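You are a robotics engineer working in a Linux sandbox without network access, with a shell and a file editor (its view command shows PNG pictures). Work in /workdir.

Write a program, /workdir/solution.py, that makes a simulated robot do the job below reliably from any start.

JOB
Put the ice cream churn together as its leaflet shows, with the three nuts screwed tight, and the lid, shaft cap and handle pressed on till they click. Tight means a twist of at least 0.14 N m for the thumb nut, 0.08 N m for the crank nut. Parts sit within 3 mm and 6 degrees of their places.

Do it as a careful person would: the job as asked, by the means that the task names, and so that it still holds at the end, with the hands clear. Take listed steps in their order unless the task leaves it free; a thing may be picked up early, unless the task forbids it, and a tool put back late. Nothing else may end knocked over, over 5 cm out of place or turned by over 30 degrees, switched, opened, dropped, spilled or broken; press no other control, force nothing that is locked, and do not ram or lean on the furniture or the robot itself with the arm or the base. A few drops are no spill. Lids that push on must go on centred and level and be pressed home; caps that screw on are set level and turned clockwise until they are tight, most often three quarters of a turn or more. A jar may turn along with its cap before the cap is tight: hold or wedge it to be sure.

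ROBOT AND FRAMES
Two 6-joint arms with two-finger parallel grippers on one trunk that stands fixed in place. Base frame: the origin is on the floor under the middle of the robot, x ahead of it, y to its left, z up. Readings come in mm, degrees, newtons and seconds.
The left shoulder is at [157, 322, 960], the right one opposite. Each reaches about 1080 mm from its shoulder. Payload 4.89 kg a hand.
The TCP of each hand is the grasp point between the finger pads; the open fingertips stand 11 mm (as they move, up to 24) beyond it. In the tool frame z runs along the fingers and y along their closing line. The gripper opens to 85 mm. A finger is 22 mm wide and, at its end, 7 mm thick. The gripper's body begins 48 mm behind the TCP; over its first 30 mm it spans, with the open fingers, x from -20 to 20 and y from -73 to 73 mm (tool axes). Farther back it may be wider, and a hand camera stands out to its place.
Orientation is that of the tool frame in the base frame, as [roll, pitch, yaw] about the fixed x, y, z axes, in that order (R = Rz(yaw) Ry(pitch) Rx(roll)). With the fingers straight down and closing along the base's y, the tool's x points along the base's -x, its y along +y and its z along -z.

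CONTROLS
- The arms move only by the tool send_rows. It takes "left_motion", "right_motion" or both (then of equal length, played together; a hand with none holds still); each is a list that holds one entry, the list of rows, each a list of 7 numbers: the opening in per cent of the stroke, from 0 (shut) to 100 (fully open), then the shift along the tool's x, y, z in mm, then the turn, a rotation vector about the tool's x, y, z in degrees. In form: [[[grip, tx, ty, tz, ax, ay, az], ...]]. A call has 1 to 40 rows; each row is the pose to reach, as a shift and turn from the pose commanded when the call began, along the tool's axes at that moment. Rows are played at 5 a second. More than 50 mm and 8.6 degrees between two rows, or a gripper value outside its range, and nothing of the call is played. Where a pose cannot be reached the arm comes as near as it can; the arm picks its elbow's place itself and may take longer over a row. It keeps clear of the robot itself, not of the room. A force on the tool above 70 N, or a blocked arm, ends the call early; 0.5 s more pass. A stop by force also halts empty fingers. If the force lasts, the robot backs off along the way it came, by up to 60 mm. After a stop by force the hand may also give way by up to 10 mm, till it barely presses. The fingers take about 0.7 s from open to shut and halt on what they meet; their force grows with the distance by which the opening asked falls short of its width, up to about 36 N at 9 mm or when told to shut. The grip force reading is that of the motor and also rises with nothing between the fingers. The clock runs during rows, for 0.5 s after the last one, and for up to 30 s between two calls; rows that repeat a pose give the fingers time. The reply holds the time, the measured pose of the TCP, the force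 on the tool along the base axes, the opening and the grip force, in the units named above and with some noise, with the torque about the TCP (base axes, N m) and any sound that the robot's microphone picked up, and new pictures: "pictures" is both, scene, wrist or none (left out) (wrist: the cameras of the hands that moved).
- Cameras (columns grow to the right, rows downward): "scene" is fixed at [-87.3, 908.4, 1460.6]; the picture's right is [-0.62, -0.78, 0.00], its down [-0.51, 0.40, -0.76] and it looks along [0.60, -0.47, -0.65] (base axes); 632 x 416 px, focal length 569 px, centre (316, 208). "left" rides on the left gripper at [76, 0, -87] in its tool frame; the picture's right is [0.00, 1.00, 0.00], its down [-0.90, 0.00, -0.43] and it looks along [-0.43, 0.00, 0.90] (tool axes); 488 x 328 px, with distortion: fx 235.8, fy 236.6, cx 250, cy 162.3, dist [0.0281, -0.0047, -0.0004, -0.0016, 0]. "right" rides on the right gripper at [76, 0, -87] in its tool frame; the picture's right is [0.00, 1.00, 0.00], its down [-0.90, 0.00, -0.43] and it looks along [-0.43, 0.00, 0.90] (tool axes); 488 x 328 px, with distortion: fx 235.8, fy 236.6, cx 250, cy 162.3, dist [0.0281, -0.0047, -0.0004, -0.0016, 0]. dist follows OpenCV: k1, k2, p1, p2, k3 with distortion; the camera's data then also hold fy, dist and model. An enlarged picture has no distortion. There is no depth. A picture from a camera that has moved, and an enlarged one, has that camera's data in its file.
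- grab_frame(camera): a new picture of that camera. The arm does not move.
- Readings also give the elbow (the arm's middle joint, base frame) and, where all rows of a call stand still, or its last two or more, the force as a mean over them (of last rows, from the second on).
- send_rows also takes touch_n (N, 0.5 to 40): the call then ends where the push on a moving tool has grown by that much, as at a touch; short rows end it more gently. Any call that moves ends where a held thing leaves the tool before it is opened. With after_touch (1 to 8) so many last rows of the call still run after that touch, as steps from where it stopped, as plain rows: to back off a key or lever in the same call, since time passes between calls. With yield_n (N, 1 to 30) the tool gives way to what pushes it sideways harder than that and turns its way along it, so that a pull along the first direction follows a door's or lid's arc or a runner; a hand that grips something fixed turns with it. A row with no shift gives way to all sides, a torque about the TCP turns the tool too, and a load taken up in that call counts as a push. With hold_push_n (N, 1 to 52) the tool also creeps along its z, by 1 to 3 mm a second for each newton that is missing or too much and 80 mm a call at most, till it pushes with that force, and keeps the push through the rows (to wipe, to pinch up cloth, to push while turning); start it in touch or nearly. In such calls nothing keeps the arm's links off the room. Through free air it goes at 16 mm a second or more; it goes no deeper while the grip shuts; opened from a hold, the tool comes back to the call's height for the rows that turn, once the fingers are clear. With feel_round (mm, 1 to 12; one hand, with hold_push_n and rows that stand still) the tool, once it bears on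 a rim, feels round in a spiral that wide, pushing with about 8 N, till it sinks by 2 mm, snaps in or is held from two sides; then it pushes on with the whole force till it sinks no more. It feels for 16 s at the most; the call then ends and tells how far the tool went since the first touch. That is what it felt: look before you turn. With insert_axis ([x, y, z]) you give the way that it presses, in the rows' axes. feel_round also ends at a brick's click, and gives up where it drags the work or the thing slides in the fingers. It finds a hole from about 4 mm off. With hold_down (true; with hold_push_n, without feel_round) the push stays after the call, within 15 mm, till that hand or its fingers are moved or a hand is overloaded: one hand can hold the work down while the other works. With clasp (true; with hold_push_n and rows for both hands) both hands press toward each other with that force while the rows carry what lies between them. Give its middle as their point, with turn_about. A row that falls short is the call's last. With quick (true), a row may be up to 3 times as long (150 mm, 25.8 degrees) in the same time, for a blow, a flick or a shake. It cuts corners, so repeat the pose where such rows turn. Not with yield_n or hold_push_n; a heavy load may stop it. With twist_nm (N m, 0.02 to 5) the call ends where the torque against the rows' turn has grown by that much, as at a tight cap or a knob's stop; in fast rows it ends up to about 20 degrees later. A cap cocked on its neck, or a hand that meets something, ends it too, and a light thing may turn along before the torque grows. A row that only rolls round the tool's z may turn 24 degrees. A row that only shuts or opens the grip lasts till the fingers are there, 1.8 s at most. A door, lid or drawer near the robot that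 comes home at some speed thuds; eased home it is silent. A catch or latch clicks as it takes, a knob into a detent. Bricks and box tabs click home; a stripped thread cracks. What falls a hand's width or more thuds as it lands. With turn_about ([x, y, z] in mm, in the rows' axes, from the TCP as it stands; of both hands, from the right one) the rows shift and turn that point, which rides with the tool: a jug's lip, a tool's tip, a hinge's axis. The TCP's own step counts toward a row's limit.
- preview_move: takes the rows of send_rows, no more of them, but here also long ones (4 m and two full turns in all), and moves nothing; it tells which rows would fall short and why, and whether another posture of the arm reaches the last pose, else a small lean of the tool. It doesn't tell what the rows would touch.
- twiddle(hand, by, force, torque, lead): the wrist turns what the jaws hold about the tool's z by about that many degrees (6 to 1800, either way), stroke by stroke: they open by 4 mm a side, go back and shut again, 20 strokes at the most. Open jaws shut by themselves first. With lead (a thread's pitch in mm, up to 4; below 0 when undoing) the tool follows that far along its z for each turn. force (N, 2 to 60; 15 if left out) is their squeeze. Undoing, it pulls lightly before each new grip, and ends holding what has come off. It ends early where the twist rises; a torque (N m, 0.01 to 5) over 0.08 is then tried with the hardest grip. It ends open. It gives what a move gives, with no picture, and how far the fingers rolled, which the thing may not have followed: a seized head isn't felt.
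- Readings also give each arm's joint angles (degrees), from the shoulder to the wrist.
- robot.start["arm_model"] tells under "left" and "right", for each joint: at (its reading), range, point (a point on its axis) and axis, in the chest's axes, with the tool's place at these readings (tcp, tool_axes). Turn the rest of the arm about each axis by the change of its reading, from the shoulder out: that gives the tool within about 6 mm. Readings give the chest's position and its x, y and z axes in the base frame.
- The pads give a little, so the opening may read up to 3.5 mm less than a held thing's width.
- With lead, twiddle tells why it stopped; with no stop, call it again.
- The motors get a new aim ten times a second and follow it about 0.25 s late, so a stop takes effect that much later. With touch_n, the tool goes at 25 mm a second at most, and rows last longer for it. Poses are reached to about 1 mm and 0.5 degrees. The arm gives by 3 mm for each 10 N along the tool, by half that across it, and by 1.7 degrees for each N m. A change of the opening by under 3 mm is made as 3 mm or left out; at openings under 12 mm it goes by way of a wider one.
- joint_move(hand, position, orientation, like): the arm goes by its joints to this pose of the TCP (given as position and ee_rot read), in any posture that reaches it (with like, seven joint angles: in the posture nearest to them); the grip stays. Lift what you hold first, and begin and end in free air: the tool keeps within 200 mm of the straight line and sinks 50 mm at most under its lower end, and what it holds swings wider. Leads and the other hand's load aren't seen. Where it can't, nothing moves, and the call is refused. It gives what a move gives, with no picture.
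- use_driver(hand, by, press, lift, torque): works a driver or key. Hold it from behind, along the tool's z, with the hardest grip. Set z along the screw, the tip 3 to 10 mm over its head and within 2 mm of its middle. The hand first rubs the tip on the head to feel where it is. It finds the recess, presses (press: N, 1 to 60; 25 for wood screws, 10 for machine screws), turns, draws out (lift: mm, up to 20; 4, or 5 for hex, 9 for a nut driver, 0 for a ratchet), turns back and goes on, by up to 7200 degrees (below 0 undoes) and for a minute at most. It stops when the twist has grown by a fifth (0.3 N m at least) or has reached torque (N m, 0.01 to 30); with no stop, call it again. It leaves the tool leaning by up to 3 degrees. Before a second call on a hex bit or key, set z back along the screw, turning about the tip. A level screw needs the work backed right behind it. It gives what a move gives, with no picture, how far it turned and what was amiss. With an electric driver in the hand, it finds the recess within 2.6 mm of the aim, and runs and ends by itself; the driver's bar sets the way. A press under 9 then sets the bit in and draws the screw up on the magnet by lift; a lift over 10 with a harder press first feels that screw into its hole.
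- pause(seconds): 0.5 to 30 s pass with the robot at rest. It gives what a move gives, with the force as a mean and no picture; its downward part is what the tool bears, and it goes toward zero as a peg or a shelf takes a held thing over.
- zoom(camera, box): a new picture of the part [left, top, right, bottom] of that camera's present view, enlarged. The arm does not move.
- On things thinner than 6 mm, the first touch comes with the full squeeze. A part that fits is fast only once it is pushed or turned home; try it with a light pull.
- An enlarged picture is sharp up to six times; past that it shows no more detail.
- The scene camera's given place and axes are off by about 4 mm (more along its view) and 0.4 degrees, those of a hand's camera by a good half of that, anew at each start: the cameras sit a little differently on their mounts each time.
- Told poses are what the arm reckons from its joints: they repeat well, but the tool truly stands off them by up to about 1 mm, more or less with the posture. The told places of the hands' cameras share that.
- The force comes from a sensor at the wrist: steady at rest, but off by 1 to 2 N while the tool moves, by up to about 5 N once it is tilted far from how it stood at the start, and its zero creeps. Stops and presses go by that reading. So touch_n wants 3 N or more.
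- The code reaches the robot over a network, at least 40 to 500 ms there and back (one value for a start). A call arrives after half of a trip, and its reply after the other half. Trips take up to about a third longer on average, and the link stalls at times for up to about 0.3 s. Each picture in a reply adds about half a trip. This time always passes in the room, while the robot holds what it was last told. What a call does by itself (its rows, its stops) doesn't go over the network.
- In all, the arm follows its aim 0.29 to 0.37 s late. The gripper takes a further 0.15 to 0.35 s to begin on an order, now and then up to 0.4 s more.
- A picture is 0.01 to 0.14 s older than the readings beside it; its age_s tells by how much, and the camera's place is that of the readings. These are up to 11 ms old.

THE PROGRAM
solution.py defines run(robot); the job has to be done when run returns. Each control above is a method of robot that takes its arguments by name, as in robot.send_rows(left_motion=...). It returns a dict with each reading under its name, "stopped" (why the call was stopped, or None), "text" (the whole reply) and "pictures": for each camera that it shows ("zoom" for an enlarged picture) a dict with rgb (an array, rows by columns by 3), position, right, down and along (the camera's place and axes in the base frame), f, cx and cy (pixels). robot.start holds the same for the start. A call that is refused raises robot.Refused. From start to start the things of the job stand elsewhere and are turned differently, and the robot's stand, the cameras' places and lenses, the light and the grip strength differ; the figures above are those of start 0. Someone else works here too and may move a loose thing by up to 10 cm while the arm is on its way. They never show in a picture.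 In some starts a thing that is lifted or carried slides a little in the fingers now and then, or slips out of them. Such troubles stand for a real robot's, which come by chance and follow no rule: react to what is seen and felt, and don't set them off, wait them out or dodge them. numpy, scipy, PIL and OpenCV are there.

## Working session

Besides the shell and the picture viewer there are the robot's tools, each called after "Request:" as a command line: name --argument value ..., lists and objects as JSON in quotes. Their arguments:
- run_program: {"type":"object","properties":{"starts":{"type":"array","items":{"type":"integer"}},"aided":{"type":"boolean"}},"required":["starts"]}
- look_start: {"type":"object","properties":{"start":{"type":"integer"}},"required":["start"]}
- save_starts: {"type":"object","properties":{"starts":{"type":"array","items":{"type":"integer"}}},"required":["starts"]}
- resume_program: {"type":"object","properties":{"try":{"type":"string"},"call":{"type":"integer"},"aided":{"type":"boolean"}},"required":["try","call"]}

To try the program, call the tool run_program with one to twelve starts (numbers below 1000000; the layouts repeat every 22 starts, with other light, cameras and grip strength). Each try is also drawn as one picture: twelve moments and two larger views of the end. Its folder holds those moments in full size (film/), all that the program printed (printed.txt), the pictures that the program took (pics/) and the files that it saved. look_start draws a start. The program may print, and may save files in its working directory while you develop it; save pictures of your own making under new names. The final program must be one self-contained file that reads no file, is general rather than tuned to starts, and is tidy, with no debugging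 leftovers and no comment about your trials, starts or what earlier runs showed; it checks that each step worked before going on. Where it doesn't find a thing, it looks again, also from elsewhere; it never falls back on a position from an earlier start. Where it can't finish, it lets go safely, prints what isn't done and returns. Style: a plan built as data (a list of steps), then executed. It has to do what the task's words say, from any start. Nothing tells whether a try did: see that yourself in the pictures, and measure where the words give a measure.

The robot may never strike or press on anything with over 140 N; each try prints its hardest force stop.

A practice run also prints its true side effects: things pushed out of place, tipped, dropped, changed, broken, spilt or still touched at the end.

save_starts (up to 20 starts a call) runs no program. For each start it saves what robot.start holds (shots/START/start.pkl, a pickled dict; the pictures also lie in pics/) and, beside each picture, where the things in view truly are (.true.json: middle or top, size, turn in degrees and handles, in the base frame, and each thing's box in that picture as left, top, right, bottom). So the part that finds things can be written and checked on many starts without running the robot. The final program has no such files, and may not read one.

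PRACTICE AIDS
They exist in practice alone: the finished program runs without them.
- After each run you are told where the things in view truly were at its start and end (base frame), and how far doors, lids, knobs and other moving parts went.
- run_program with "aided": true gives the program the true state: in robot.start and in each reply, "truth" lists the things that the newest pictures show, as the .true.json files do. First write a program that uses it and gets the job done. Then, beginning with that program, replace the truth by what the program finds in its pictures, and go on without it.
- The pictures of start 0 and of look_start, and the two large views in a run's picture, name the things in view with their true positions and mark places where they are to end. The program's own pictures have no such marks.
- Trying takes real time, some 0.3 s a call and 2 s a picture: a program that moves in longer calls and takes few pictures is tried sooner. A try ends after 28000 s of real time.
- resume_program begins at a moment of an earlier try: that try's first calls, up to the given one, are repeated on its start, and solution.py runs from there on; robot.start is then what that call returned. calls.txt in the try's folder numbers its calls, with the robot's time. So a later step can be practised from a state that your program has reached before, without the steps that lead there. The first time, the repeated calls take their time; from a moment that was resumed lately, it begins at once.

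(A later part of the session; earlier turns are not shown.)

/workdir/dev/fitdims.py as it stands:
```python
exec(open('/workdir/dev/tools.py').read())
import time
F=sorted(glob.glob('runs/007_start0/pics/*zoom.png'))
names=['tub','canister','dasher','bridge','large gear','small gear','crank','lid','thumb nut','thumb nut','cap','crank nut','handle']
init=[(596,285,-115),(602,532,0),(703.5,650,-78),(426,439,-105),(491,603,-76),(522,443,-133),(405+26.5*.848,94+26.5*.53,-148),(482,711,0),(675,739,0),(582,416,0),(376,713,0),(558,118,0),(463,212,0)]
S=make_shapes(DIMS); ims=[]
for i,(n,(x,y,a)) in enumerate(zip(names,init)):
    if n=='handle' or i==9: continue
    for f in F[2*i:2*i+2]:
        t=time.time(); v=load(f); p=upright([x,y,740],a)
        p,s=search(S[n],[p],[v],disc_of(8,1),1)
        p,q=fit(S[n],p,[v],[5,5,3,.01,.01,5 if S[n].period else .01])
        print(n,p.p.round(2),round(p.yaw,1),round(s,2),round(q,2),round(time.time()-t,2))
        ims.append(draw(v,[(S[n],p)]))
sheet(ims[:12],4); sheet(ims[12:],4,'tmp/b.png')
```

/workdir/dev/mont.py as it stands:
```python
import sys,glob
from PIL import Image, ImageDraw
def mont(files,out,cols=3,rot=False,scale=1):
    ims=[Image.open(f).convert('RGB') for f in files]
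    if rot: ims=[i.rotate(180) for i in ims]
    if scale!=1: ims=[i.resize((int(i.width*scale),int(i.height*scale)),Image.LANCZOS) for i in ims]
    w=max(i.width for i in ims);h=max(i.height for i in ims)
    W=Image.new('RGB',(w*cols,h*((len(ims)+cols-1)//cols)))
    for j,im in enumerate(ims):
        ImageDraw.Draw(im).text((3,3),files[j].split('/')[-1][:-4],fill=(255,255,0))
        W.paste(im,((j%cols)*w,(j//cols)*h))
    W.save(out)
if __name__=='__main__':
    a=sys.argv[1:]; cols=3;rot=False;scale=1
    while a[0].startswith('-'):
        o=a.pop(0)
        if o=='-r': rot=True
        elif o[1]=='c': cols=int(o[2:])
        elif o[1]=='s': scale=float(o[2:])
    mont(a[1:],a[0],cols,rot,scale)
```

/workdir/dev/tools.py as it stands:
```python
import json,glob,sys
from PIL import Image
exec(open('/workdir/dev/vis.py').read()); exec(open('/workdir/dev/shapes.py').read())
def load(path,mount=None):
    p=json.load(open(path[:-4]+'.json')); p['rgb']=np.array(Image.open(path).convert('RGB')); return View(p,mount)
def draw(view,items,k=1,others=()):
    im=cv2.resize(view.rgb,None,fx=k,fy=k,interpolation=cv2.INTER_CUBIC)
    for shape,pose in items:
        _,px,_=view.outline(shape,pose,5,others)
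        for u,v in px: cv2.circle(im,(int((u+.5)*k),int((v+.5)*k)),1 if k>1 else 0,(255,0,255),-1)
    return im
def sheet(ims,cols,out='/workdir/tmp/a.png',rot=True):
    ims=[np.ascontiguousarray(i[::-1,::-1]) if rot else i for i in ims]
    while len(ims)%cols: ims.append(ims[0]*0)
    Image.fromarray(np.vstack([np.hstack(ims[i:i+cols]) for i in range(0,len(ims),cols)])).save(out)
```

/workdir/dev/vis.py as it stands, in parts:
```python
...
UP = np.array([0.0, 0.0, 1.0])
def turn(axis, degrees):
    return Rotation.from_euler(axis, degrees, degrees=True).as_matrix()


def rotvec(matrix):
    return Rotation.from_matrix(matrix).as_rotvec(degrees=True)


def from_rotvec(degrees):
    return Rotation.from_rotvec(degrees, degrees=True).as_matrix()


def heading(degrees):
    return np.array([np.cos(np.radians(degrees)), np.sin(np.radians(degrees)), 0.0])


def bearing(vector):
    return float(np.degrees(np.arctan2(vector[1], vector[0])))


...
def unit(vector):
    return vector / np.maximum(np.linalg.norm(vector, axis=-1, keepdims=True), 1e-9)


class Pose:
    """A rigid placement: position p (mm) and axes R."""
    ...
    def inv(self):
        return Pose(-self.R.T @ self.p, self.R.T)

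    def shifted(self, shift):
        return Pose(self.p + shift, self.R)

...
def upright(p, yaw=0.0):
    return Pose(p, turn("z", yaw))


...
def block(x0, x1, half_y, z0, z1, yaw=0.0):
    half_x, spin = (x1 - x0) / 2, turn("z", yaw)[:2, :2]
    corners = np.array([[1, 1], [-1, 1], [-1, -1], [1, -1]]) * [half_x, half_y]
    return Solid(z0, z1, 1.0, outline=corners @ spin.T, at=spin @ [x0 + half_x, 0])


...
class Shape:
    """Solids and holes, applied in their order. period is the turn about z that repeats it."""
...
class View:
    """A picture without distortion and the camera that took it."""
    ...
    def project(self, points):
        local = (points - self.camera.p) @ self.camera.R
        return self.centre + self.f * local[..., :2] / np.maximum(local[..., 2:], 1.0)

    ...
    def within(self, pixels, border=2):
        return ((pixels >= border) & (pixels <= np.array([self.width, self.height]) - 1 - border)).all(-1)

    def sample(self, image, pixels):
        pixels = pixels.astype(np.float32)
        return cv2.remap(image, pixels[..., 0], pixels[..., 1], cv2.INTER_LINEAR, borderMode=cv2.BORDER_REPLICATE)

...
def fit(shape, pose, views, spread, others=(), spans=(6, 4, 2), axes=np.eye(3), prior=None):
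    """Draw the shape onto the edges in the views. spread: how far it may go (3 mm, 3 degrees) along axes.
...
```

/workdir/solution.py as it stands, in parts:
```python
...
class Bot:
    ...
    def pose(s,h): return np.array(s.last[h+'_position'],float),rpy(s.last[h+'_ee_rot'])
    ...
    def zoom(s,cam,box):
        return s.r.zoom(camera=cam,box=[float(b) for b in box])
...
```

View /workdir/tmp/a.png

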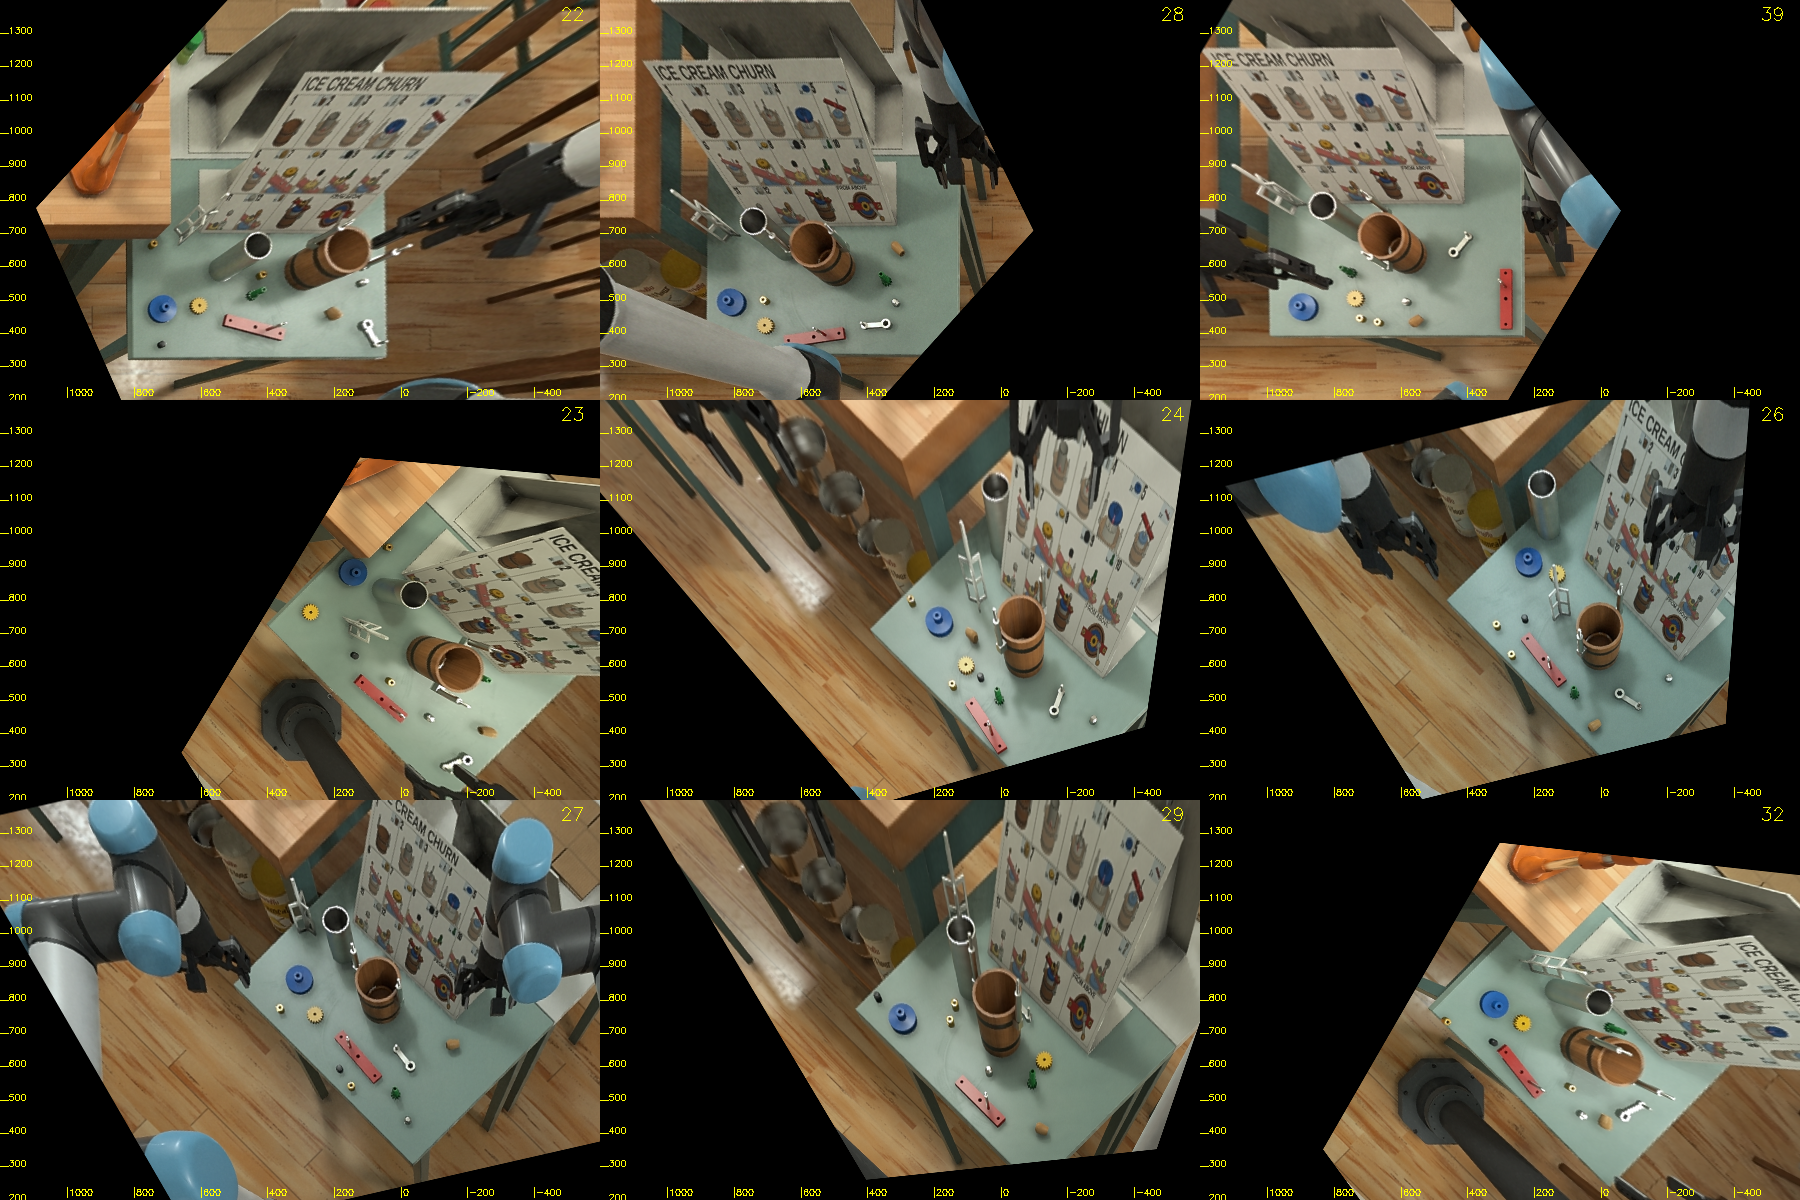

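```bash
cd /workdir
cat > dev/find.py <<'EOF'

# ---------------------------------------------------------------- finding things

TABLE_Z = 740.0
TABLE = Shape([block(-300, 300, 380, 0, 18)], 180)
BOARD = Shape([block(-1, 1, 210, 0, 305)], 360)


def plain_view(picture, mount=None):
    """A View of any picture, with the lens's distortion taken out."""
    if "dist" in picture:
        lens = np.array([[picture["f"], 0, picture["cx"] - 0.5], [0, picture["fy"], picture["cy"] - 0.5], [0, 0, 1]])
        ideal = lens.copy()
        ideal[1, 1] = picture["f"]
        picture = dict(picture, rgb=cv2.undistort(np.asarray(picture["rgb"]), lens, np.array(picture["dist"]), None, ideal))
    return View(picture, mount)


def hues(tone):
    """Green over red, blue over green and brightness, all as logarithms."""
    return tone[..., 1] - tone[..., 0], tone[..., 2] - tone[..., 1], tone.mean(-1)


def find_table(views):
    """The table top's pose: its middle, with x pointing away from the robot."""
    step = 8.0
    x, y = np.meshgrid(np.arange(-200, 1700, step), np.arange(-1200, 1500, step), indexing="ij")
    grid = np.stack([x, y, np.full_like(x, TABLE_Z)], -1)
    votes = np.zeros(x.shape, np.float32)
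    for view in views:
        pixels = view.project(grid)
        green, blue, light = hues(view.sample(view.tone, pixels))
        top = (green > 0.03) & (green - blue > 0.07) & (green < 0.42) & (blue < 0.09) & (light > 4.4)
        wood = (green < -0.17) & (blue < -0.2) & (light > 4.0)
        votes += view.within(pixels) * (top - 0.7 * wood)
    best = (-np.inf, None)
    middle = ((votes.shape[1] - 1) / 2, (votes.shape[0] - 1) / 2)
    for yaw in np.arange(-90, 90, 1.5):
        spin = cv2.getRotationMatrix2D(middle, -yaw, 1.0)
        sums = cv2.boxFilter(cv2.warpAffine(votes, spin, votes.shape[::-1]), -1, (95, 75))
        if sums.max() > best[0]:
            row, column = np.unravel_index(sums.argmax(), sums.shape)
            column, row = cv2.invertAffineTransform(spin) @ [column, row, 1]
            best = (sums.max(), upright([x[0, 0] + row * step, y[0, 0] + column * step, TABLE_Z], yaw))
    return best[1]
EOF
cat > dev/t_table.py <<'EOF'
exec(open('/workdir/dev/tools.py').read()); exec(open('/workdir/dev/find.py').read())
import pickle,time
ims=[]
for s in range(40):
    d=pickle.load(open(f'shots/{s}/start.pkl','rb'))
    V=[plain_view(d['pictures'][c]) for c in ('scene','left','right')]
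    t=time.time(); T=find_table(V)
    P,q=fit(TABLE,T.shifted([0,0,-18]),V[1:],[20,20,1,.01,.01,3],spans=(10,6,3))
    print(s,s%22,T.p.round(),T.yaw.__round__(1),'|',P.p.round(),round(P.yaw,1),round(q,2),round(time.time()-t,2))
EOF
python3 dev/t_table.py | sort -k2,2n -k1,1n
```

```text
0 0 [640. 416. 740.] 0.0 | [641. 415. 721.] 0.1 0.71 0.11
22 0 [632. 416. 740.] 0.0 | [640. 416. 720.] -0.0 0.71 0.11
1 1 [674. -90. 740.] -45.0 | [674. -90. 721.] -44.8 0.5 0.1
23 1 [669. -84. 740.] -45.0 | [676. -86. 722.] -45.0 0.64 0.11
2 2 [674. -90. 740.] -45.0 | [679. -89. 723.] -45.1 0.59 0.1
24 2 [669. -84. 740.] -45.0 | [673. -87. 722.] -44.8 0.51 0.11
3 3 [742. -10. 740.] -45.0 | [746. -12. 721.] -45.1 0.5 0.1
25 3 [748. -16. 740.] -45.0 | [747. -18. 722.] -45.1 0.68 0.1
4 4 [742. -10. 740.] -45.0 | [744. -18. 721.] -45.0 0.54 0.1
26 4 [748. -16. 740.] -45.0 | [749. -15. 719.] -44.7 0.55 0.11
5 5 [782.  18. 740.] -45.0 | [783.  17. 721.] -45.4 0.64 0.1
27 5 [776.  24. 740.] -45.0 | [779.  21. 723.] -45.1 0.62 0.11
6 6 [632. 520. 740.] 0.0 | [638. 516. 722.] -0.0 0.7 0.1
28 6 [632. 504. 740.] 0.0 | [634. 514. 722.] -0.3 0.75 0.11
7 7 [708. -44. 740.] -45.0 | [711. -51. 721.] -45.0 0.62 0.1
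29 7 [714. -50. 740.] -45.0 | [713. -52. 722.] -45.1 0.47 0.1
8 8 [632. 464. 740.] 0.0 | [639. 465. 720.] 0.1 0.66 0.11
30 8 [632. 464. 740.] 0.0 | [642. 464. 722.] -0.1 0.58 0.1
9 9 [776.  24. 740.] -45.0 | [777.  20. 722.] -45.4 0.65 0.11
31 9 [782.  29. 740.] -45.0 | [785.  18. 721.] -45.2 0.66 0.1
10 10 [708.  24. 740.] -45.0 | [709.  19. 721.] -45.0 0.59 0.11
32 10 [708.  24. 740.] -45.0 | [712.  18. 721.] -45.2 0.59 0.1
11 11 [776.  24. 740.] -45.0 | [779.  23. 721.] -44.9 0.53 0.12
33 11 [771.  18. 740.] -45.0 | [780.  23. 722.] -45.2 0.42 0.11
12 12 [739.  52. 740.] -43.5 | [745.  55. 722.] -44.3 0.45 0.1
34 12 [742.  57. 740.] -45.0 | [747.  54. 723.] -45.3 0.59 0.1
13 13 [784.  11. 740.] -46.5 | [778.  16. 722.] -44.8 0.63 0.11
35 13 [782.  18. 740.] -45.0 | [781.  15. 722.] -45.3 0.74 0.1
14 14 [632. 416. 740.] 0.0 | [634. 414. 722.] 0.1 0.65 0.1
36 14 [640. 416. 740.] 0.0 | [640. 415. 723.] 0.1 0.68 0.1
15 15 [850.  29. 740.] -45.0 | [850.  16. 724.] -45.0 0.6 0.11
37 15 [850.  18. 740.] -45.0 | [854.  18. 723.] -45.2 0.75 0.11
16 16 [632. 464. 740.] 0.0 | [639. 461. 720.] -0.1 0.73 0.1
38 16 [632. 464. 740.] 0.0 | [642. 463. 721.] -0.1 0.68 0.11
17 17 [688. 608. 740.] 0.0 | [690. 614. 722.] -0.5 0.62 0.1
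39 17 [688. 608. 740.] 0.0 | [693. 613. 722.] -0.3 0.53 0.1
18 18 [737. -16. 740.] -45.0 | [745. -22. 722.] -45.4 0.64 0.11
19 19 [714. -50. 740.] -45.0 | [710. -53. 722.] -44.6 0.55 0.11
20 20 [748. -16. 740.] -45.0 | [746. -16. 720.] -45.3 0.6 0.11
21 21 [708.  24. 740.] -45.0 | [712.  19. 720.] -44.7 0.52 0.1
```

```bash
cd /workdir; cat > dev/arm.py <<'EOF'

# ---------------------------------------------------------------- the arm

CAMERA = Pose([76, 0, -87], np.array([[0, -0.9026, -0.4305], [1, 0, 0], [0, -0.4305, 0.9026]]))
STROKE = 85.0


class Trouble(Exception):
    """A step did not work; the message says how."""


def fingertip(width):
    """How far the fingertips stand beyond the TCP at this opening."""
    return np.sqrt(57 ** 2 - ((width - 12) / 2) ** 2) - 32.6


def tool_axes(yaw, lean=0.0, toward=0.0):
    """Fingers down with the camera looking along yaw, then leant so that they point toward that bearing."""
    return from_rotvec(lean * heading(toward - 90)) @ turn("z", yaw) @ np.diag([-1.0, 1.0, -1.0])


def hand_balls(width):
    """Balls (x, y, z, radius) in the tool frame that cover the gripper and its camera."""
    g, t = width / 2, fingertip(width)
    finger = [(x, g + 3.5, t - h, 3.6) for x in (-7.5, 0, 7.5) for h in (3.6, 10, 18, 26, 34)]
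    finger += [(x, g + 9, t - h, 5) for x in (-3, 3) for h in (12, 20, 28, 35)]
    finger += [(0, g + 15, t - 44, 7), (0, g + 24, t - 51, 8), (0, g / 2 + 16, t - 58, 16),
               (0, g / 2 + 38, t - 70, 10), (0, g / 5 + 50, t - 90, 14)]
    body = [(0, -20, -76, 24), (0, 20, -76, 24), (0, 0, -105, 39), (0, 0, -150, 42), (0, 0, -200, 42),
            (-48, 0, -84, 24), (56, 0, -102, 16), (88, 0, -88, 26)]
    return np.array([(x, s * y, z, r) for x, y, z, r in finger for s in (-1, 1)] + body, float)


class Room:
    """Obstacles as rounded boxes: (pose of the middle, half sizes, rounding in the plane)."""

    def __init__(self, boxes):
        self.back = np.array([pose.R for pose, _, _ in boxes])
        self.middle = np.array([pose.p for pose, _, _ in boxes])
        self.half = np.array([half for _, half, _ in boxes], float)
        self.rounding = np.array([rounding for _, _, rounding in boxes], float)

    def clearance(self, balls):
        """The least gap between the obstacles and the balls, over the last axis of balls."""
        flat = balls.reshape(-1, 4)
        least = np.full(len(flat), 1e3)
        for back, middle, half, rounding in zip(self.back, self.middle, self.half, self.rounding):
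            q = np.abs((flat[:, :3] - middle) @ back) - half
            side = np.hypot(*np.maximum(q[:, :2], 0).T) + np.minimum(q[:, :2].max(1), 0) - rounding
            gap = np.hypot(np.maximum(side, 0), np.maximum(q[:, 2], 0)) + np.minimum(np.maximum(side, q[:, 2]), 0)
            least = np.minimum(least, gap)
        return (least - flat[:, 3]).reshape(balls.shape[:-1]).min(-1)


def box(pose, x, y, z, rounding=0.0):
    """A Room entry from its ranges in a frame."""
    ranges = np.array([x, y, z], float)
    return pose @ Pose(ranges.mean(1)), np.diff(ranges)[:, 0] / 2, rounding


class Arm:
    """One arm: its kinematics, its readings and its moves."""

    UPPER, FORE, SIDE, WRIST, TOOL = 425.0, 392.0, 134.0, 100.0, 242.0

    def __init__(self, robot, name):
        self.robot, self.name = robot, name
        model = robot.start["arm_model"][name]
        self.base = np.array(model["point"][0]) + np.round(robot.start["chest position"])
        self.side = np.sign(model["axis"][0][2])
        self.mount = Pose()
        self.width = STROKE
        self.read(robot.start)
        self.aim = self.pose

    def read(self, reply):
        self.reply = reply
        self.pose = Pose(reply[self.name + "_position"], turn("xyz", reply[self.name + "_ee_rot"]))
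        self.opening = reply[self.name + "_opening"]
        self.force = np.array(reply.get(self.name + "_mean force", reply[self.name + "_ft_force"]))
        self.moment = np.array(reply[self.name + "_moment"])

    def frame(self, p, z):
        """For TCPs p with fingers along z: the wrist's middle, the arm plane's axes and the wrist link."""
        wrist = p - self.TOOL * z
        flat = wrist - self.base
        swing = np.arctan2(flat[..., 1], flat[..., 0]) - self.side * np.arcsin(
            np.minimum(self.SIDE / np.hypot(flat[..., 0], flat[..., 1]), 1))
        ahead = np.stack([np.cos(swing), np.sin(swing), 0 * swing], -1)
        left = np.cross(UP, ahead)
        return wrist, ahead, left, unit(np.cross(z, left))

    def roll(self, pose):
        """The last joint's angle: 0 with the camera toward the shoulder."""
        link = self.frame(pose.p, pose.R[:, 2])[3]
        return float(np.degrees(np.arctan2(link @ -pose.R[:, 1], link @ -pose.R[:, 0])))

    def links(self, p, R):
        """For stacks of poses: the reach to spare in mm (below 0 out of reach), and balls that cover the arm."""
        z = R[:, :, 2]
        wrist, ahead, left, link = self.frame(p, z)
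        out = self.side * left
        hub = wrist - self.WRIST * link - self.SIDE * out
        span = np.linalg.norm(hub - self.base, axis=1)
        line = unit(hub - self.base)
        along = np.minimum((span ** 2 + self.UPPER ** 2 - self.FORE ** 2) / (2 * span), self.UPPER)
        elbow = self.base + line * along[:, None] + np.cross(line, left) * np.sqrt(self.UPPER ** 2 - along ** 2)[:, None]
        roll = np.degrees(np.arctan2(-(link * R[:, :, 1]).sum(1), -(link * R[:, :, 0]).sum(1)))
        spare = np.minimum.reduce([self.UPPER + self.FORE - 2 - span, span - 170, 10 * (173 - np.abs(roll)),
                                   1000 * (0.9 - np.abs((z * left).sum(1))), 1000 * ((link * ahead).sum(1) + 0.6)])
        chains = [(self.base + 138 * out, elbow + 138 * out, 58, 6), (elbow + 138 * out, elbow, 60, 3),
                  (elbow, hub, 44, 8), (hub - 15 * out, hub + self.SIDE * out, 44, 4),
                  (hub + self.SIDE * out - 20 * link, wrist, 44, 4), (wrist - 20 * z, wrist, 44, 1)]
        balls = [np.c_[a + (b - a) * share, np.full(len(p), radius)]
                 for a, b, radius, count in chains for share in np.linspace(0, 1, count)]
        return spare, np.stack(balls, 1)

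    def check(self, poses, room, width, load=None):
        """The least reach to spare and the least gap to the room over the poses. load: balls in the tool frame."""
        p, R = np.array([pose.p for pose in poses]), np.array([pose.R for pose in poses])
        spare, links = self.links(p, R)
        if spare.min() < 0:
            return spare.min(), -np.inf
        hand = hand_balls(width) if load is None else np.vstack([hand_balls(width), load])
        placed = np.concatenate([np.einsum("nij,kj->nki", R, hand[:, :3]) + p[:, None],
                                 np.broadcast_to(hand[:, 3:], (len(p), len(hand), 1))], -1)
        return spare.min(), min(room.clearance(placed).min(), room.clearance(links).min() - 8)

    def line(self, a, b, step=44.0, swing=7.5):
        """Poses on a straight way from a to b that keeps the last joint within its range."""
        za, zb = a.R[:, 2], b.R[:, 2]
        roll_a, roll_b = self.roll(a), self.roll(b)
        count = int(max(1, np.ceil(np.linalg.norm(b.p - a.p) / step)))
        while True:
            share = np.linspace(0, 1, count + 1)[:, None]
            p, z = a.p + (b.p - a.p) * share, unit(za + (zb - za) * share)
            link, roll = self.frame(p, z)[3], np.radians(roll_a + (roll_b - roll_a) * share)
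            x = -link * np.cos(roll) + np.cross(z, link) * np.sin(roll)
            R = np.stack([x, np.cross(z, x), z], -1)
            most = np.degrees(Rotation.from_matrix(R[:-1].transpose(0, 2, 1) @ R[1:]).magnitude().max())
            if most <= swing or count > 200:
                return [Pose(*pair) for pair in zip(p[1:], R[1:])]
            count = max(count + 1, int(count * most / swing))

    def path(self, *stations, **pace):
        return [pose for a, b in zip(stations, stations[1:]) for pose in self.line(a, b, **pace)]

    def play(self, poses, widths=None, **options):
        """Send the poses as rows, in as many calls as it takes. Returns why it stopped, or None."""
        widths = [self.width] * len(poses) if widths is None else widths
        for first in range(0, len(poses), 40):
            back, part = self.aim.inv(), poses[first:first + 40]
            rows = [[float(np.clip(100 * width / STROKE, 0, 100)), *map(float, step.p), *map(float, rotvec(step.R))]
                    for width, step in zip(widths[first:], (back @ pose for pose in part))]
            self.read(self.robot.send_rows(**{self.name + "_motion": [rows]}, **options))
            self.aim, self.width = part[-1], widths[first + len(part) - 1]
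            log(self, rows, options)  #DBG
            if self.reply["stopped"]:
                self.aim = self.pose
                return self.reply["stopped"]
        return None

    def look(self, points, least=28.0):
        """An enlarged picture from this hand's camera that takes in the points."""
        camera = self.pose @ CAMERA
        local = camera.inv()(points)
        lens = self.robot.start["pictures"][self.name]
        height, width = np.shape(lens["rgb"])[:2]
        flat = local[:, :2] / np.maximum(local[:, 2:], 10)
        bulge = 1 + lens.get("dist", [0])[0] * np.minimum((flat ** 2).sum(1, keepdims=True), 2)
        pixels = np.clip(flat * bulge * lens["f"] + [lens["cx"], lens["cy"]], 0, [width, height])
        low, high, limit = pixels.min(0), pixels.max(0), np.array([width, height]) / 2
        half = limit * np.clip(((high - low) / 2 / limit).max(), least / limit[1], 0.95)
        middle = np.clip((low + high) / 2, half, 2 * limit - half)
        reply = self.robot.zoom(camera=self.name, box=[float(v) for v in (*(middle - half), *(middle + half))])
        return View(reply["pictures"]["zoom"], self.mount)
EOF
cat > dev/dbg.py <<'EOF'
import pickle,time
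def log(arm,rows,options):
    r=arm.reply; h=arm.name
    extra=' | '.join(l for l in r['text'].split('\n') if not l.startswith(('time_s','left_','right_','chest','left joints allow','right joints allow')))
    extra=extra.replace("the force on the tool changed by as much as was asked; the commanded pose now lies on the row's line, as far along as the tool got",'touch')
    with open('moves.txt','a') as f:
        print('#',getattr(arm.robot,'_n',''),'t',r['time_s'],h[0],len(rows),options or '','p',arm.pose.p,'e',(arm.pose.p-arm.aim.p).round(1),rotvec(arm.pose.R@arm.aim.R.T).round(1),'F',arm.force.round(1),'M',arm.moment,'w',round(arm.width,1),arm.opening,extra,file=f)
EOF
cat > dev/e2.py <<'EOF'
def gaze(eye,target,yaw,drop=12):
    z=unit(np.array(target,float)-eye); y=unit(np.cross(z,-heading(yaw))); y=unit(heading(yaw+90)-z*(heading(yaw+90)@z))
    cam=Pose(eye,np.stack([y,np.cross(z,y),z],1)@turn('x',-drop))
    return cam@CAMERA.inv()
def ball(P,r): return np.array(P)+r*np.vstack([np.eye(3),-np.eye(3)])
def run(robot):
    t0=time.time()
    L,R=Arm(robot,'left'),Arm(robot,'right')
    T=find_table([plain_view(p) for p in robot.start['pictures'].values()])
    fixed=[box(T,(-300,300),(-380,380),(-30,0)),box(T,(-30,900),(365,1200),(-30,175)),box(T@Pose([70,0,0],turn('y',30)),(0,100),(-260,260),(0,310))]
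    things=[t for t in robot.start['truth'] if 'leaflet' not in t['name']]
    room=Room(fixed+[box(upright(t['centre'][:2]+[0],t['yaw']),(-t['size'][0]/2,t['size'][0]/2),(-t['size'][1]/2,t['size'][1]/2),t['foot_top_z']) for t in things])
    R.play(R.line(R.aim,Pose([300,-680,1120],tool_axes(-30))))
    def go(p,margin=15):
        for up in (None,1000,1050,1100):
            st=[L.aim,p] if up is None else [L.aim,Pose([*L.aim.p[:2],max(up,L.aim.p[2])],L.aim.R),Pose([*p.p[:2],max(up,p.p[2])],p.R),p]
            if L.check([p],room,L.width)[1]<margin: return False
            if L.check(L.path(*st,step=20),room,L.width)[1]>margin-3:
                L.play(L.path(*st,step=100,swing=20)+[p],quick=True); return True
        return False
    meta=[]
    for y in (240,0,-240):
        eye=T([-200,y,480]); target=T([-90,y*0.6,0])
        for k in range(40):
            p=gaze(eye,target,T.yaw)
            if L.check([p],room,85)[0]>15: break
            eye=eye+10*unit(L.base+[0,0,100]-eye)
        ok=go(p)
        print('survey',y,k,ok,L.pose.p,L.roll(L.pose),L.reply['left_joint angles'])
        for y0,y1 in ((-20,390),(-390,20)):
            v=L.look(T([[-310,y0,0],[-310,y1,0],[150,y0,0],[150,y1,0]])); meta.append(('survey',v.told.p,v.f,L.pose.p,L.pose.R))
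    if CLOSE:
      for t in things:
        P=np.array(t['centre']); r=np.linalg.norm(t['size'][1:] if t['name']!='gear bridge' else [178,60])/2+6
        if t['name']=='churn crank': r=52
        if t['name']=='churn tub': r=105
        n=0
        b=bearing(P-L.base)
        for yaw,lean,d in ((0,-20,60),(100,0,50),(-100,15,70),(30,35,70),(-140,0,60),(150,25,60),(-50,30,80)):
            ax=tool_axes(b+yaw,lean,b+yaw)
            for extra in (0,30,60):
                p=Pose(P-ax[:,2]*(d+extra+r*1.1),ax)
                if n<4 and go(p):
                    n+=1; v=L.look(ball(P,r)); meta.append((t['name'],v.told.p,v.f,L.pose.p,L.pose.R)); break
        print(t['name'],n,L.reply['time_s'],time.time()-t0)
    pickle.dump((meta,things,T.p,T.yaw),open('meta.pkl','wb'))
    print('real',time.time()-t0)
EOF
(cat dev/vis.py dev/find.py dev/arm.py dev/dbg.py dev/e2.py; echo 'CLOSE=False') > solution.py; python3 - <<'EOF'
exec(open('/workdir/solution.py').read())
class Rb: pass
for s in (0,2,9):
    r=Rb(); r.start=pickle.load(open(f'/workdir/shots/{s}/start.pkl','rb'))
    for h in ('left','right'):
        a=Arm(r,h); sp,b=a.links(a.pose.p[None],a.pose.R[None]); print(a.roll(a.pose),r.start[h+'_joint angles'][6],b[0,9,:3].round(),r.start[h+'_elbow'],sp)
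        print(rotvec(a.line(a.pose,a.pose)[0].R@a.pose.R.T), rotvec((a.pose@CAMERA).R.T@plain_view(r.start['pictures'][h]).told.R))
EOF
```

```text
-44.66471531054818 -44.6 [ -21.  340. 1370.] [-15.9, 335.1, 1369.9] [276.49114802]
[ 0.00000000e+00 -3.93256422e-31  6.55599936e-16] [-0.0640479   0.11879838 -0.03365754]
-30.711191395381526 30.7 [ 206. -333. 1350.] [202.0, -326.8, 1349.9] [150.75726787]
[-1.14421851e-18  0.00000000e+00  6.55588250e-16] [ 0.02830927  0.08770066 -0.0128913 ]
-8.23492942075689 -8.2 [ 185.  439. 1366.] [185.9, 432.3, 1366.1] [200.83082642]
[1.24240417e-17 1.35887956e-18 7.37240695e-16] [ 0.00558608  0.02266833 -0.08640822]
-6.6047680932167925 6.6 [  37. -423. 1384.] [35.9, -416.0, 1384.1] [267.3554245]
[ 0.00000000e+00  8.54428324e-33 -1.39538735e-16] [ 0.03842638 -0.04133445 -0.08486046]
-6.690097234439354 -6.7 [ 198.  436. 1362.] [198.9, 429.1, 1361.9] [189.40922237]
[ 0.00000000e+00  1.45510611e-31 -9.34677405e-16] [-0.00763963 -0.05578104  0.11418411]
-10.668458774365865 10.7 [ 122. -408. 1380.] [121.1, -400.9, 1379.8] [284.5124736]
[ 0.00000000e+00  2.16700170e-31 -6.55599936e-16] [ 0.02044542 -0.01639261  0.12595467]
```

Request:
run_program --starts '[1,6,9,15]' --aided true

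```text
start 1: the program ran to its end; ended at 12 s after 10 calls; force stops 0; side effects: none; picture: runs/012_start1/film.png
truly, at the start (base frame, mm): churn tub middle [646.0, -77.0, 820.0], turned -32.0 degrees; churn canister middle [840.0, 48.0, 794.0], turned 128.0 degrees; churn dasher middle [744.0, 153.0, 814.0], turned 141.0 degrees; gear bridge middle [516.0, 61.0, 770.0], turned -131.0 degrees; large gear middle [774.0, 270.0, 745.0], turned 180.0 degrees; small gear middle [586.0, -223.0, 760.0], turned -146.0 degrees; churn crank middle [326.0, -160.0, 753.0], turned 115.0 degrees; canister lid middle [893.0, 143.0, 751.0], turned 41.0 degrees; thumb nut middle [968.0, 39.0, 747.0], turned 128.0 degrees; thumb nut middle [567.0, 34.0, 747.0], turned 177.0 degrees; shaft cap middle [644.0, 138.0, 747.0], turned -38.0 degrees; crank nut middle [460.0, -83.0, 748.0], turned 115.0 degrees; crank handle middle [422.0, -249.0, 752.0], turned 164.0 degrees; churn leaflet middle [807.0, -220.0, 873.0], turned -135.0 degrees
truly, at the end (base frame, mm): churn tub middle [646.0, -77.0, 820.0], turned -32.0 degrees; churn canister middle [840.0, 48.0, 794.0], turned 128.0 degrees; churn dasher middle [744.0, 153.0, 814.0], turned 141.0 degrees; gear bridge middle [516.0, 61.0, 770.0], turned -131.0 degrees; large gear middle [774.0, 270.0, 745.0], turned 180.0 degrees; small gear middle [586.0, -223.0, 760.0], turned -146.0 degrees; churn crank middle [326.0, -160.0, 753.0], turned 115.0 degrees; canister lid middle [893.0, 143.0, 751.0], turned 41.0 degrees; thumb nut middle [968.0, 39.0, 747.0], turned 128.0 degrees; thumb nut middle [567.0, 34.0, 747.0], turned 177.0 degrees; shaft cap middle [644.0, 138.0, 747.0], turned -38.0 degrees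; crank nut middle [460.0, -83.0, 748.0], turned 115.0 degrees; crank handle middle [422.0, -249.0, 752.0], turned 164.0 degrees
survey 240 0 True [ 741.8  155.  1134.2] -40.09897239068575 [8.0, 37.9, 0.0, 38.9, 69.6, 82.0, -40.1]
survey 0 0 True [ 585.8   -1.6 1132.4] -17.899387626638863 [27.3, 23.8, 0.0, 62.3, 85.7, 90.1, -17.9]
survey -240 0 True [ 429.6 -157.3 1134.4] 7.5163857266098395 [49.9, 27.7, 0.0, 56.7, 82.4, 100.6, 7.4]
real 14.960433006286621

start 6: the program ran to its end; ended at 12 s after 10 calls; force stops 0; side effects: none; picture: runs/012_start6/film.png
truly, at the start (base frame, mm): churn tub middle [599.0, 501.0, 820.0], turned 94.0 degrees; churn canister middle [654.0, 652.0, 794.0], turned -80.0 degrees; churn dasher middle [696.0, 813.0, 814.0], turned -9.0 degrees; gear bridge middle [387.0, 562.0, 770.0], turned -81.0 degrees; large gear middle [421.0, 709.0, 745.0], turned -145.0 degrees; small gear middle [556.0, 347.0, 760.0], turned 108.0 degrees; churn crank middle [424.0, 377.0, 753.0], turned 94.0 degrees; canister lid middle [490.0, 811.0, 751.0], turned 12.0 degrees; thumb nut middle [384.0, 788.0, 747.0], turned -91.0 degrees; thumb nut middle [495.0, 711.0, 747.0], turned 96.0 degrees; shaft cap middle [402.0, 831.0, 747.0], turned -93.0 degrees; crank nut middle [491.0, 319.0, 748.0], turned 48.0 degrees; crank handle middle [648.0, 312.0, 752.0], turned -58.0 degrees
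truly, at the end (base frame, mm): churn tub middle [599.0, 501.0, 820.0], turned 94.0 degrees; churn canister middle [654.0, 652.0, 794.0], turned -80.0 degrees; churn dasher middle [696.0, 813.0, 814.0], turned -9.0 degrees; gear bridge middle [387.0, 562.0, 770.0], turned -81.0 degrees; large gear middle [421.0, 709.0, 745.0], turned -145.0 degrees; small gear middle [556.0, 347.0, 760.0], turned 108.0 degrees; churn crank middle [424.0, 377.0, 753.0], turned 94.0 degrees; canister lid middle [490.0, 811.0, 751.0], turned 12.0 degrees; thumb nut middle [384.0, 788.0, 747.0], turned -91.0 degrees; thumb nut middle [495.0, 711.0, 747.0], turned 96.0 degrees; shaft cap middle [402.0, 831.0, 747.0], turned -93.0 degrees; crank nut middle [491.0, 319.0, 748.0], turned 48.0 degrees; crank handle middle [648.0, 312.0, 752.0], turned -58.0 degrees
survey 240 0 True [ 506.2  740.  1134. ] -55.21895679289163 [-52.4, 10.0, 0.0, 78.6, 79.4, 84.2, -55.3]
survey 0 0 True [ 506.7  520.1 1132.3] -29.383282337881493 [-29.6, -6.9, 0.0, 97.9, 90.3, 90.1, -29.4]
survey -240 0 True [ 506.   299.2 1134. ] 6.3932805451605175 [4.0, -4.3, 0.0, 95.6, 89.8, 100.6, 6.4]
real 14.776458740234375

start 9: the program ran to its end; ended at 9 s after 10 calls; force stops 0; side effects: none; picture: runs/012_start9/film.png
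truly, at the start (base frame, mm): churn tub middle [762.0, 37.0, 820.0], turned -158.0 degrees; churn canister middle [955.0, 170.0, 794.0], turned -59.0 degrees; churn dasher middle [1097.0, 153.0, 814.0], turned 157.0 degrees; gear bridge middle [658.0, 231.0, 770.0], turned -139.0 degrees; large gear middle [803.0, 222.0, 745.0], turned 28.0 degrees; small gear middle [611.0, -235.0, 760.0], turned 31.0 degrees; churn crank middle [554.0, -114.0, 753.0], turned 76.0 degrees; canister lid middle [891.0, 337.0, 751.0], turned -162.0 degrees; thumb nut middle [726.0, 199.0, 747.0], turned 75.0 degrees; thumb nut middle [641.0, 118.0, 747.0], turned -24.0 degrees; shaft cap middle [1020.0, 229.0, 747.0], turned 123.0 degrees; crank nut middle [564.0, 103.0, 748.0], turned 50.0 degrees; crank handle middle [526.0, 0.0, 752.0], turned 119.0 degrees; churn leaflet middle [890.0, -127.0, 873.0], turned -135.0 degrees
truly, at the end (base frame, mm): churn tub middle [762.0, 37.0, 820.0], turned -158.0 degrees; churn canister middle [955.0, 170.0, 794.0], turned -59.0 degrees; churn dasher middle [1097.0, 153.0, 814.0], turned 157.0 degrees; gear bridge middle [658.0, 231.0, 770.0], turned -139.0 degrees; large gear middle [803.0, 222.0, 745.0], turned 28.0 degrees; small gear middle [611.0, -235.0, 760.0], turned 31.0 degrees; churn crank middle [554.0, -114.0, 753.0], turned 76.0 degrees; canister lid middle [891.0, 337.0, 751.0], turned -162.0 degrees; thumb nut middle [726.0, 199.0, 747.0], turned 75.0 degrees; thumb nut middle [641.0, 118.0, 747.0], turned -24.0 degrees; shaft cap middle [1020.0, 229.0, 747.0], turned 123.0 degrees; crank nut middle [564.0, 103.0, 748.0], turned 50.0 degrees; crank handle middle [526.0, 0.0, 752.0], turned 119.0 degrees
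survey 240 3 True [ 819.9  270.6 1131.2] -48.94689447844469 [-1.2, 45.8, 0.0, 26.0, 67.0, 82.5, -48.9]
survey 0 0 True [ 687.7  111.8 1132.4] -29.70289413419562 [15.2, 28.0, 0.0, 56.2, 83.5, 90.3, -29.7]
survey -240 0 True [ 531.7  -43.4 1134. ] -5.72308502042978 [36.8, 22.2, 0.0, 65.3, 88.3, 100.8, -5.7]
real 12.328618288040161

start 15: the program ran to its end; ended at 10 s after 10 calls; force stops 0; side effects: none; picture: runs/012_start15/film.png
truly, at the start (base frame, mm): churn tub middle [807.0, 16.0, 820.0], turned 149.0 degrees; churn canister middle [925.0, 106.0, 794.0], turned -142.0 degrees; churn dasher middle [1016.0, 185.0, 814.0], turned -118.0 degrees; gear bridge middle [826.0, 248.0, 770.0], turned -142.0 degrees; large gear middle [900.0, 417.0, 745.0], turned 164.0 degrees; small gear middle [555.0, -86.0, 760.0], turned -155.0 degrees; churn crank middle [654.0, -176.0, 753.0], turned -96.0 degrees; canister lid middle [975.0, 308.0, 751.0], turned -139.0 degrees; thumb nut middle [630.0, 114.0, 747.0], turned 151.0 degrees; thumb nut middle [690.0, 144.0, 747.0], turned -114.0 degrees; shaft cap middle [884.0, 193.0, 747.0], turned 104.0 degrees; crank nut middle [699.0, 94.0, 748.0], turned 40.0 degrees; crank handle middle [634.0, -81.0, 752.0], turned -92.0 degrees; churn leaflet middle [984.0, -114.0, 873.0], turned -135.0 degrees
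truly, at the end (base frame, mm): churn tub middle [807.0, 16.0, 820.0], turned 149.0 degrees; churn canister middle [925.0, 106.0, 794.0], turned -142.0 degrees; churn dasher middle [1016.0, 185.0, 814.0], turned -118.0 degrees; gear bridge middle [826.0, 248.0, 770.0], turned -142.0 degrees; large gear middle [900.0, 417.0, 745.0], turned 164.0 degrees; small gear middle [555.0, -86.0, 760.0], turned -155.0 degrees; churn crank middle [654.0, -176.0, 753.0], turned -96.0 degrees; canister lid middle [975.0, 308.0, 751.0], turned -139.0 degrees; thumb nut middle [630.0, 114.0, 747.0], turned 151.0 degrees; thumb nut middle [690.0, 144.0, 747.0], turned -114.0 degrees; shaft cap middle [884.0, 193.0, 747.0], turned 104.0 degrees; crank nut middle [699.0, 94.0, 748.0], turned 40.0 degrees; crank handle middle [634.0, -81.0, 752.0], turned -92.0 degrees
survey 240 8 True [ 853.7  280.7 1127. ] -48.688071424248136 [-2.2, 46.7, 0.0, 26.4, 73.9, 81.6, -48.7]
survey 0 0 True [ 761.7  116.8 1132.4] -31.724414143159958 [13.4, 40.0, 0.0, 36.8, 76.3, 90.3, -31.7]
survey -240 0 True [ 605.1  -38.5 1133.7] -9.859802231143686 [32.9, 29.7, 0.0, 54.5, 85.7, 100.9, -9.8]
real 12.83157205581665
```

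```bash
cd /workdir; ls -d runs/* | tail -4; D=$(ls -d runs/*start9 | tail -1); cat $D/moves.txt; python3 dev/mont.py -r -c4 tmp/a.png $(for s in 9 15; do ls -r $(ls -d runs/*start$s | tail -1)/pics/*zoom.png; done)
```

```text
runs/012_start1
runs/012_start15
runs/012_start6
runs/012_start9
# 2 t 3.4 r 13  p [ 299.8 -680.3 1119.5] e [-0.2 -0.3 -0.5] [ 0.4  0.  -0. ] F [-1.1  0.  -1.1] M [ 0.   -0.13  0.01] w 85.0 85.1 
# 3 t 5.0 l 4 {'quick': True} p [ 819.9  270.6 1131.2] e [-0.  -0.3  0.3] [-0.1 -0.1 -0.1] F [-0.2 -0.3  0.1] M [ 0.04 -0.01  0.  ] w 85.0 85.1 
# 6 t 6.9 l 4 {'quick': True} p [ 687.7  111.8 1132.4] e [-0.3 -0.1  0.2] [0.  0.1 0.1] F [0.4 0.1 0. ] M [-0.01  0.06 -0.01] w 85.0 85.1 
# 9 t 8.9 l 4 {'quick': True} p [ 531.7  -43.4 1134. ] e [-0.1  0.3 -0.1] [ 0.  -0.1  0. ] F [ 0.7  0.2 -0.2] M [-0.01  0.09  0.01] w 85.0 85.1 
```

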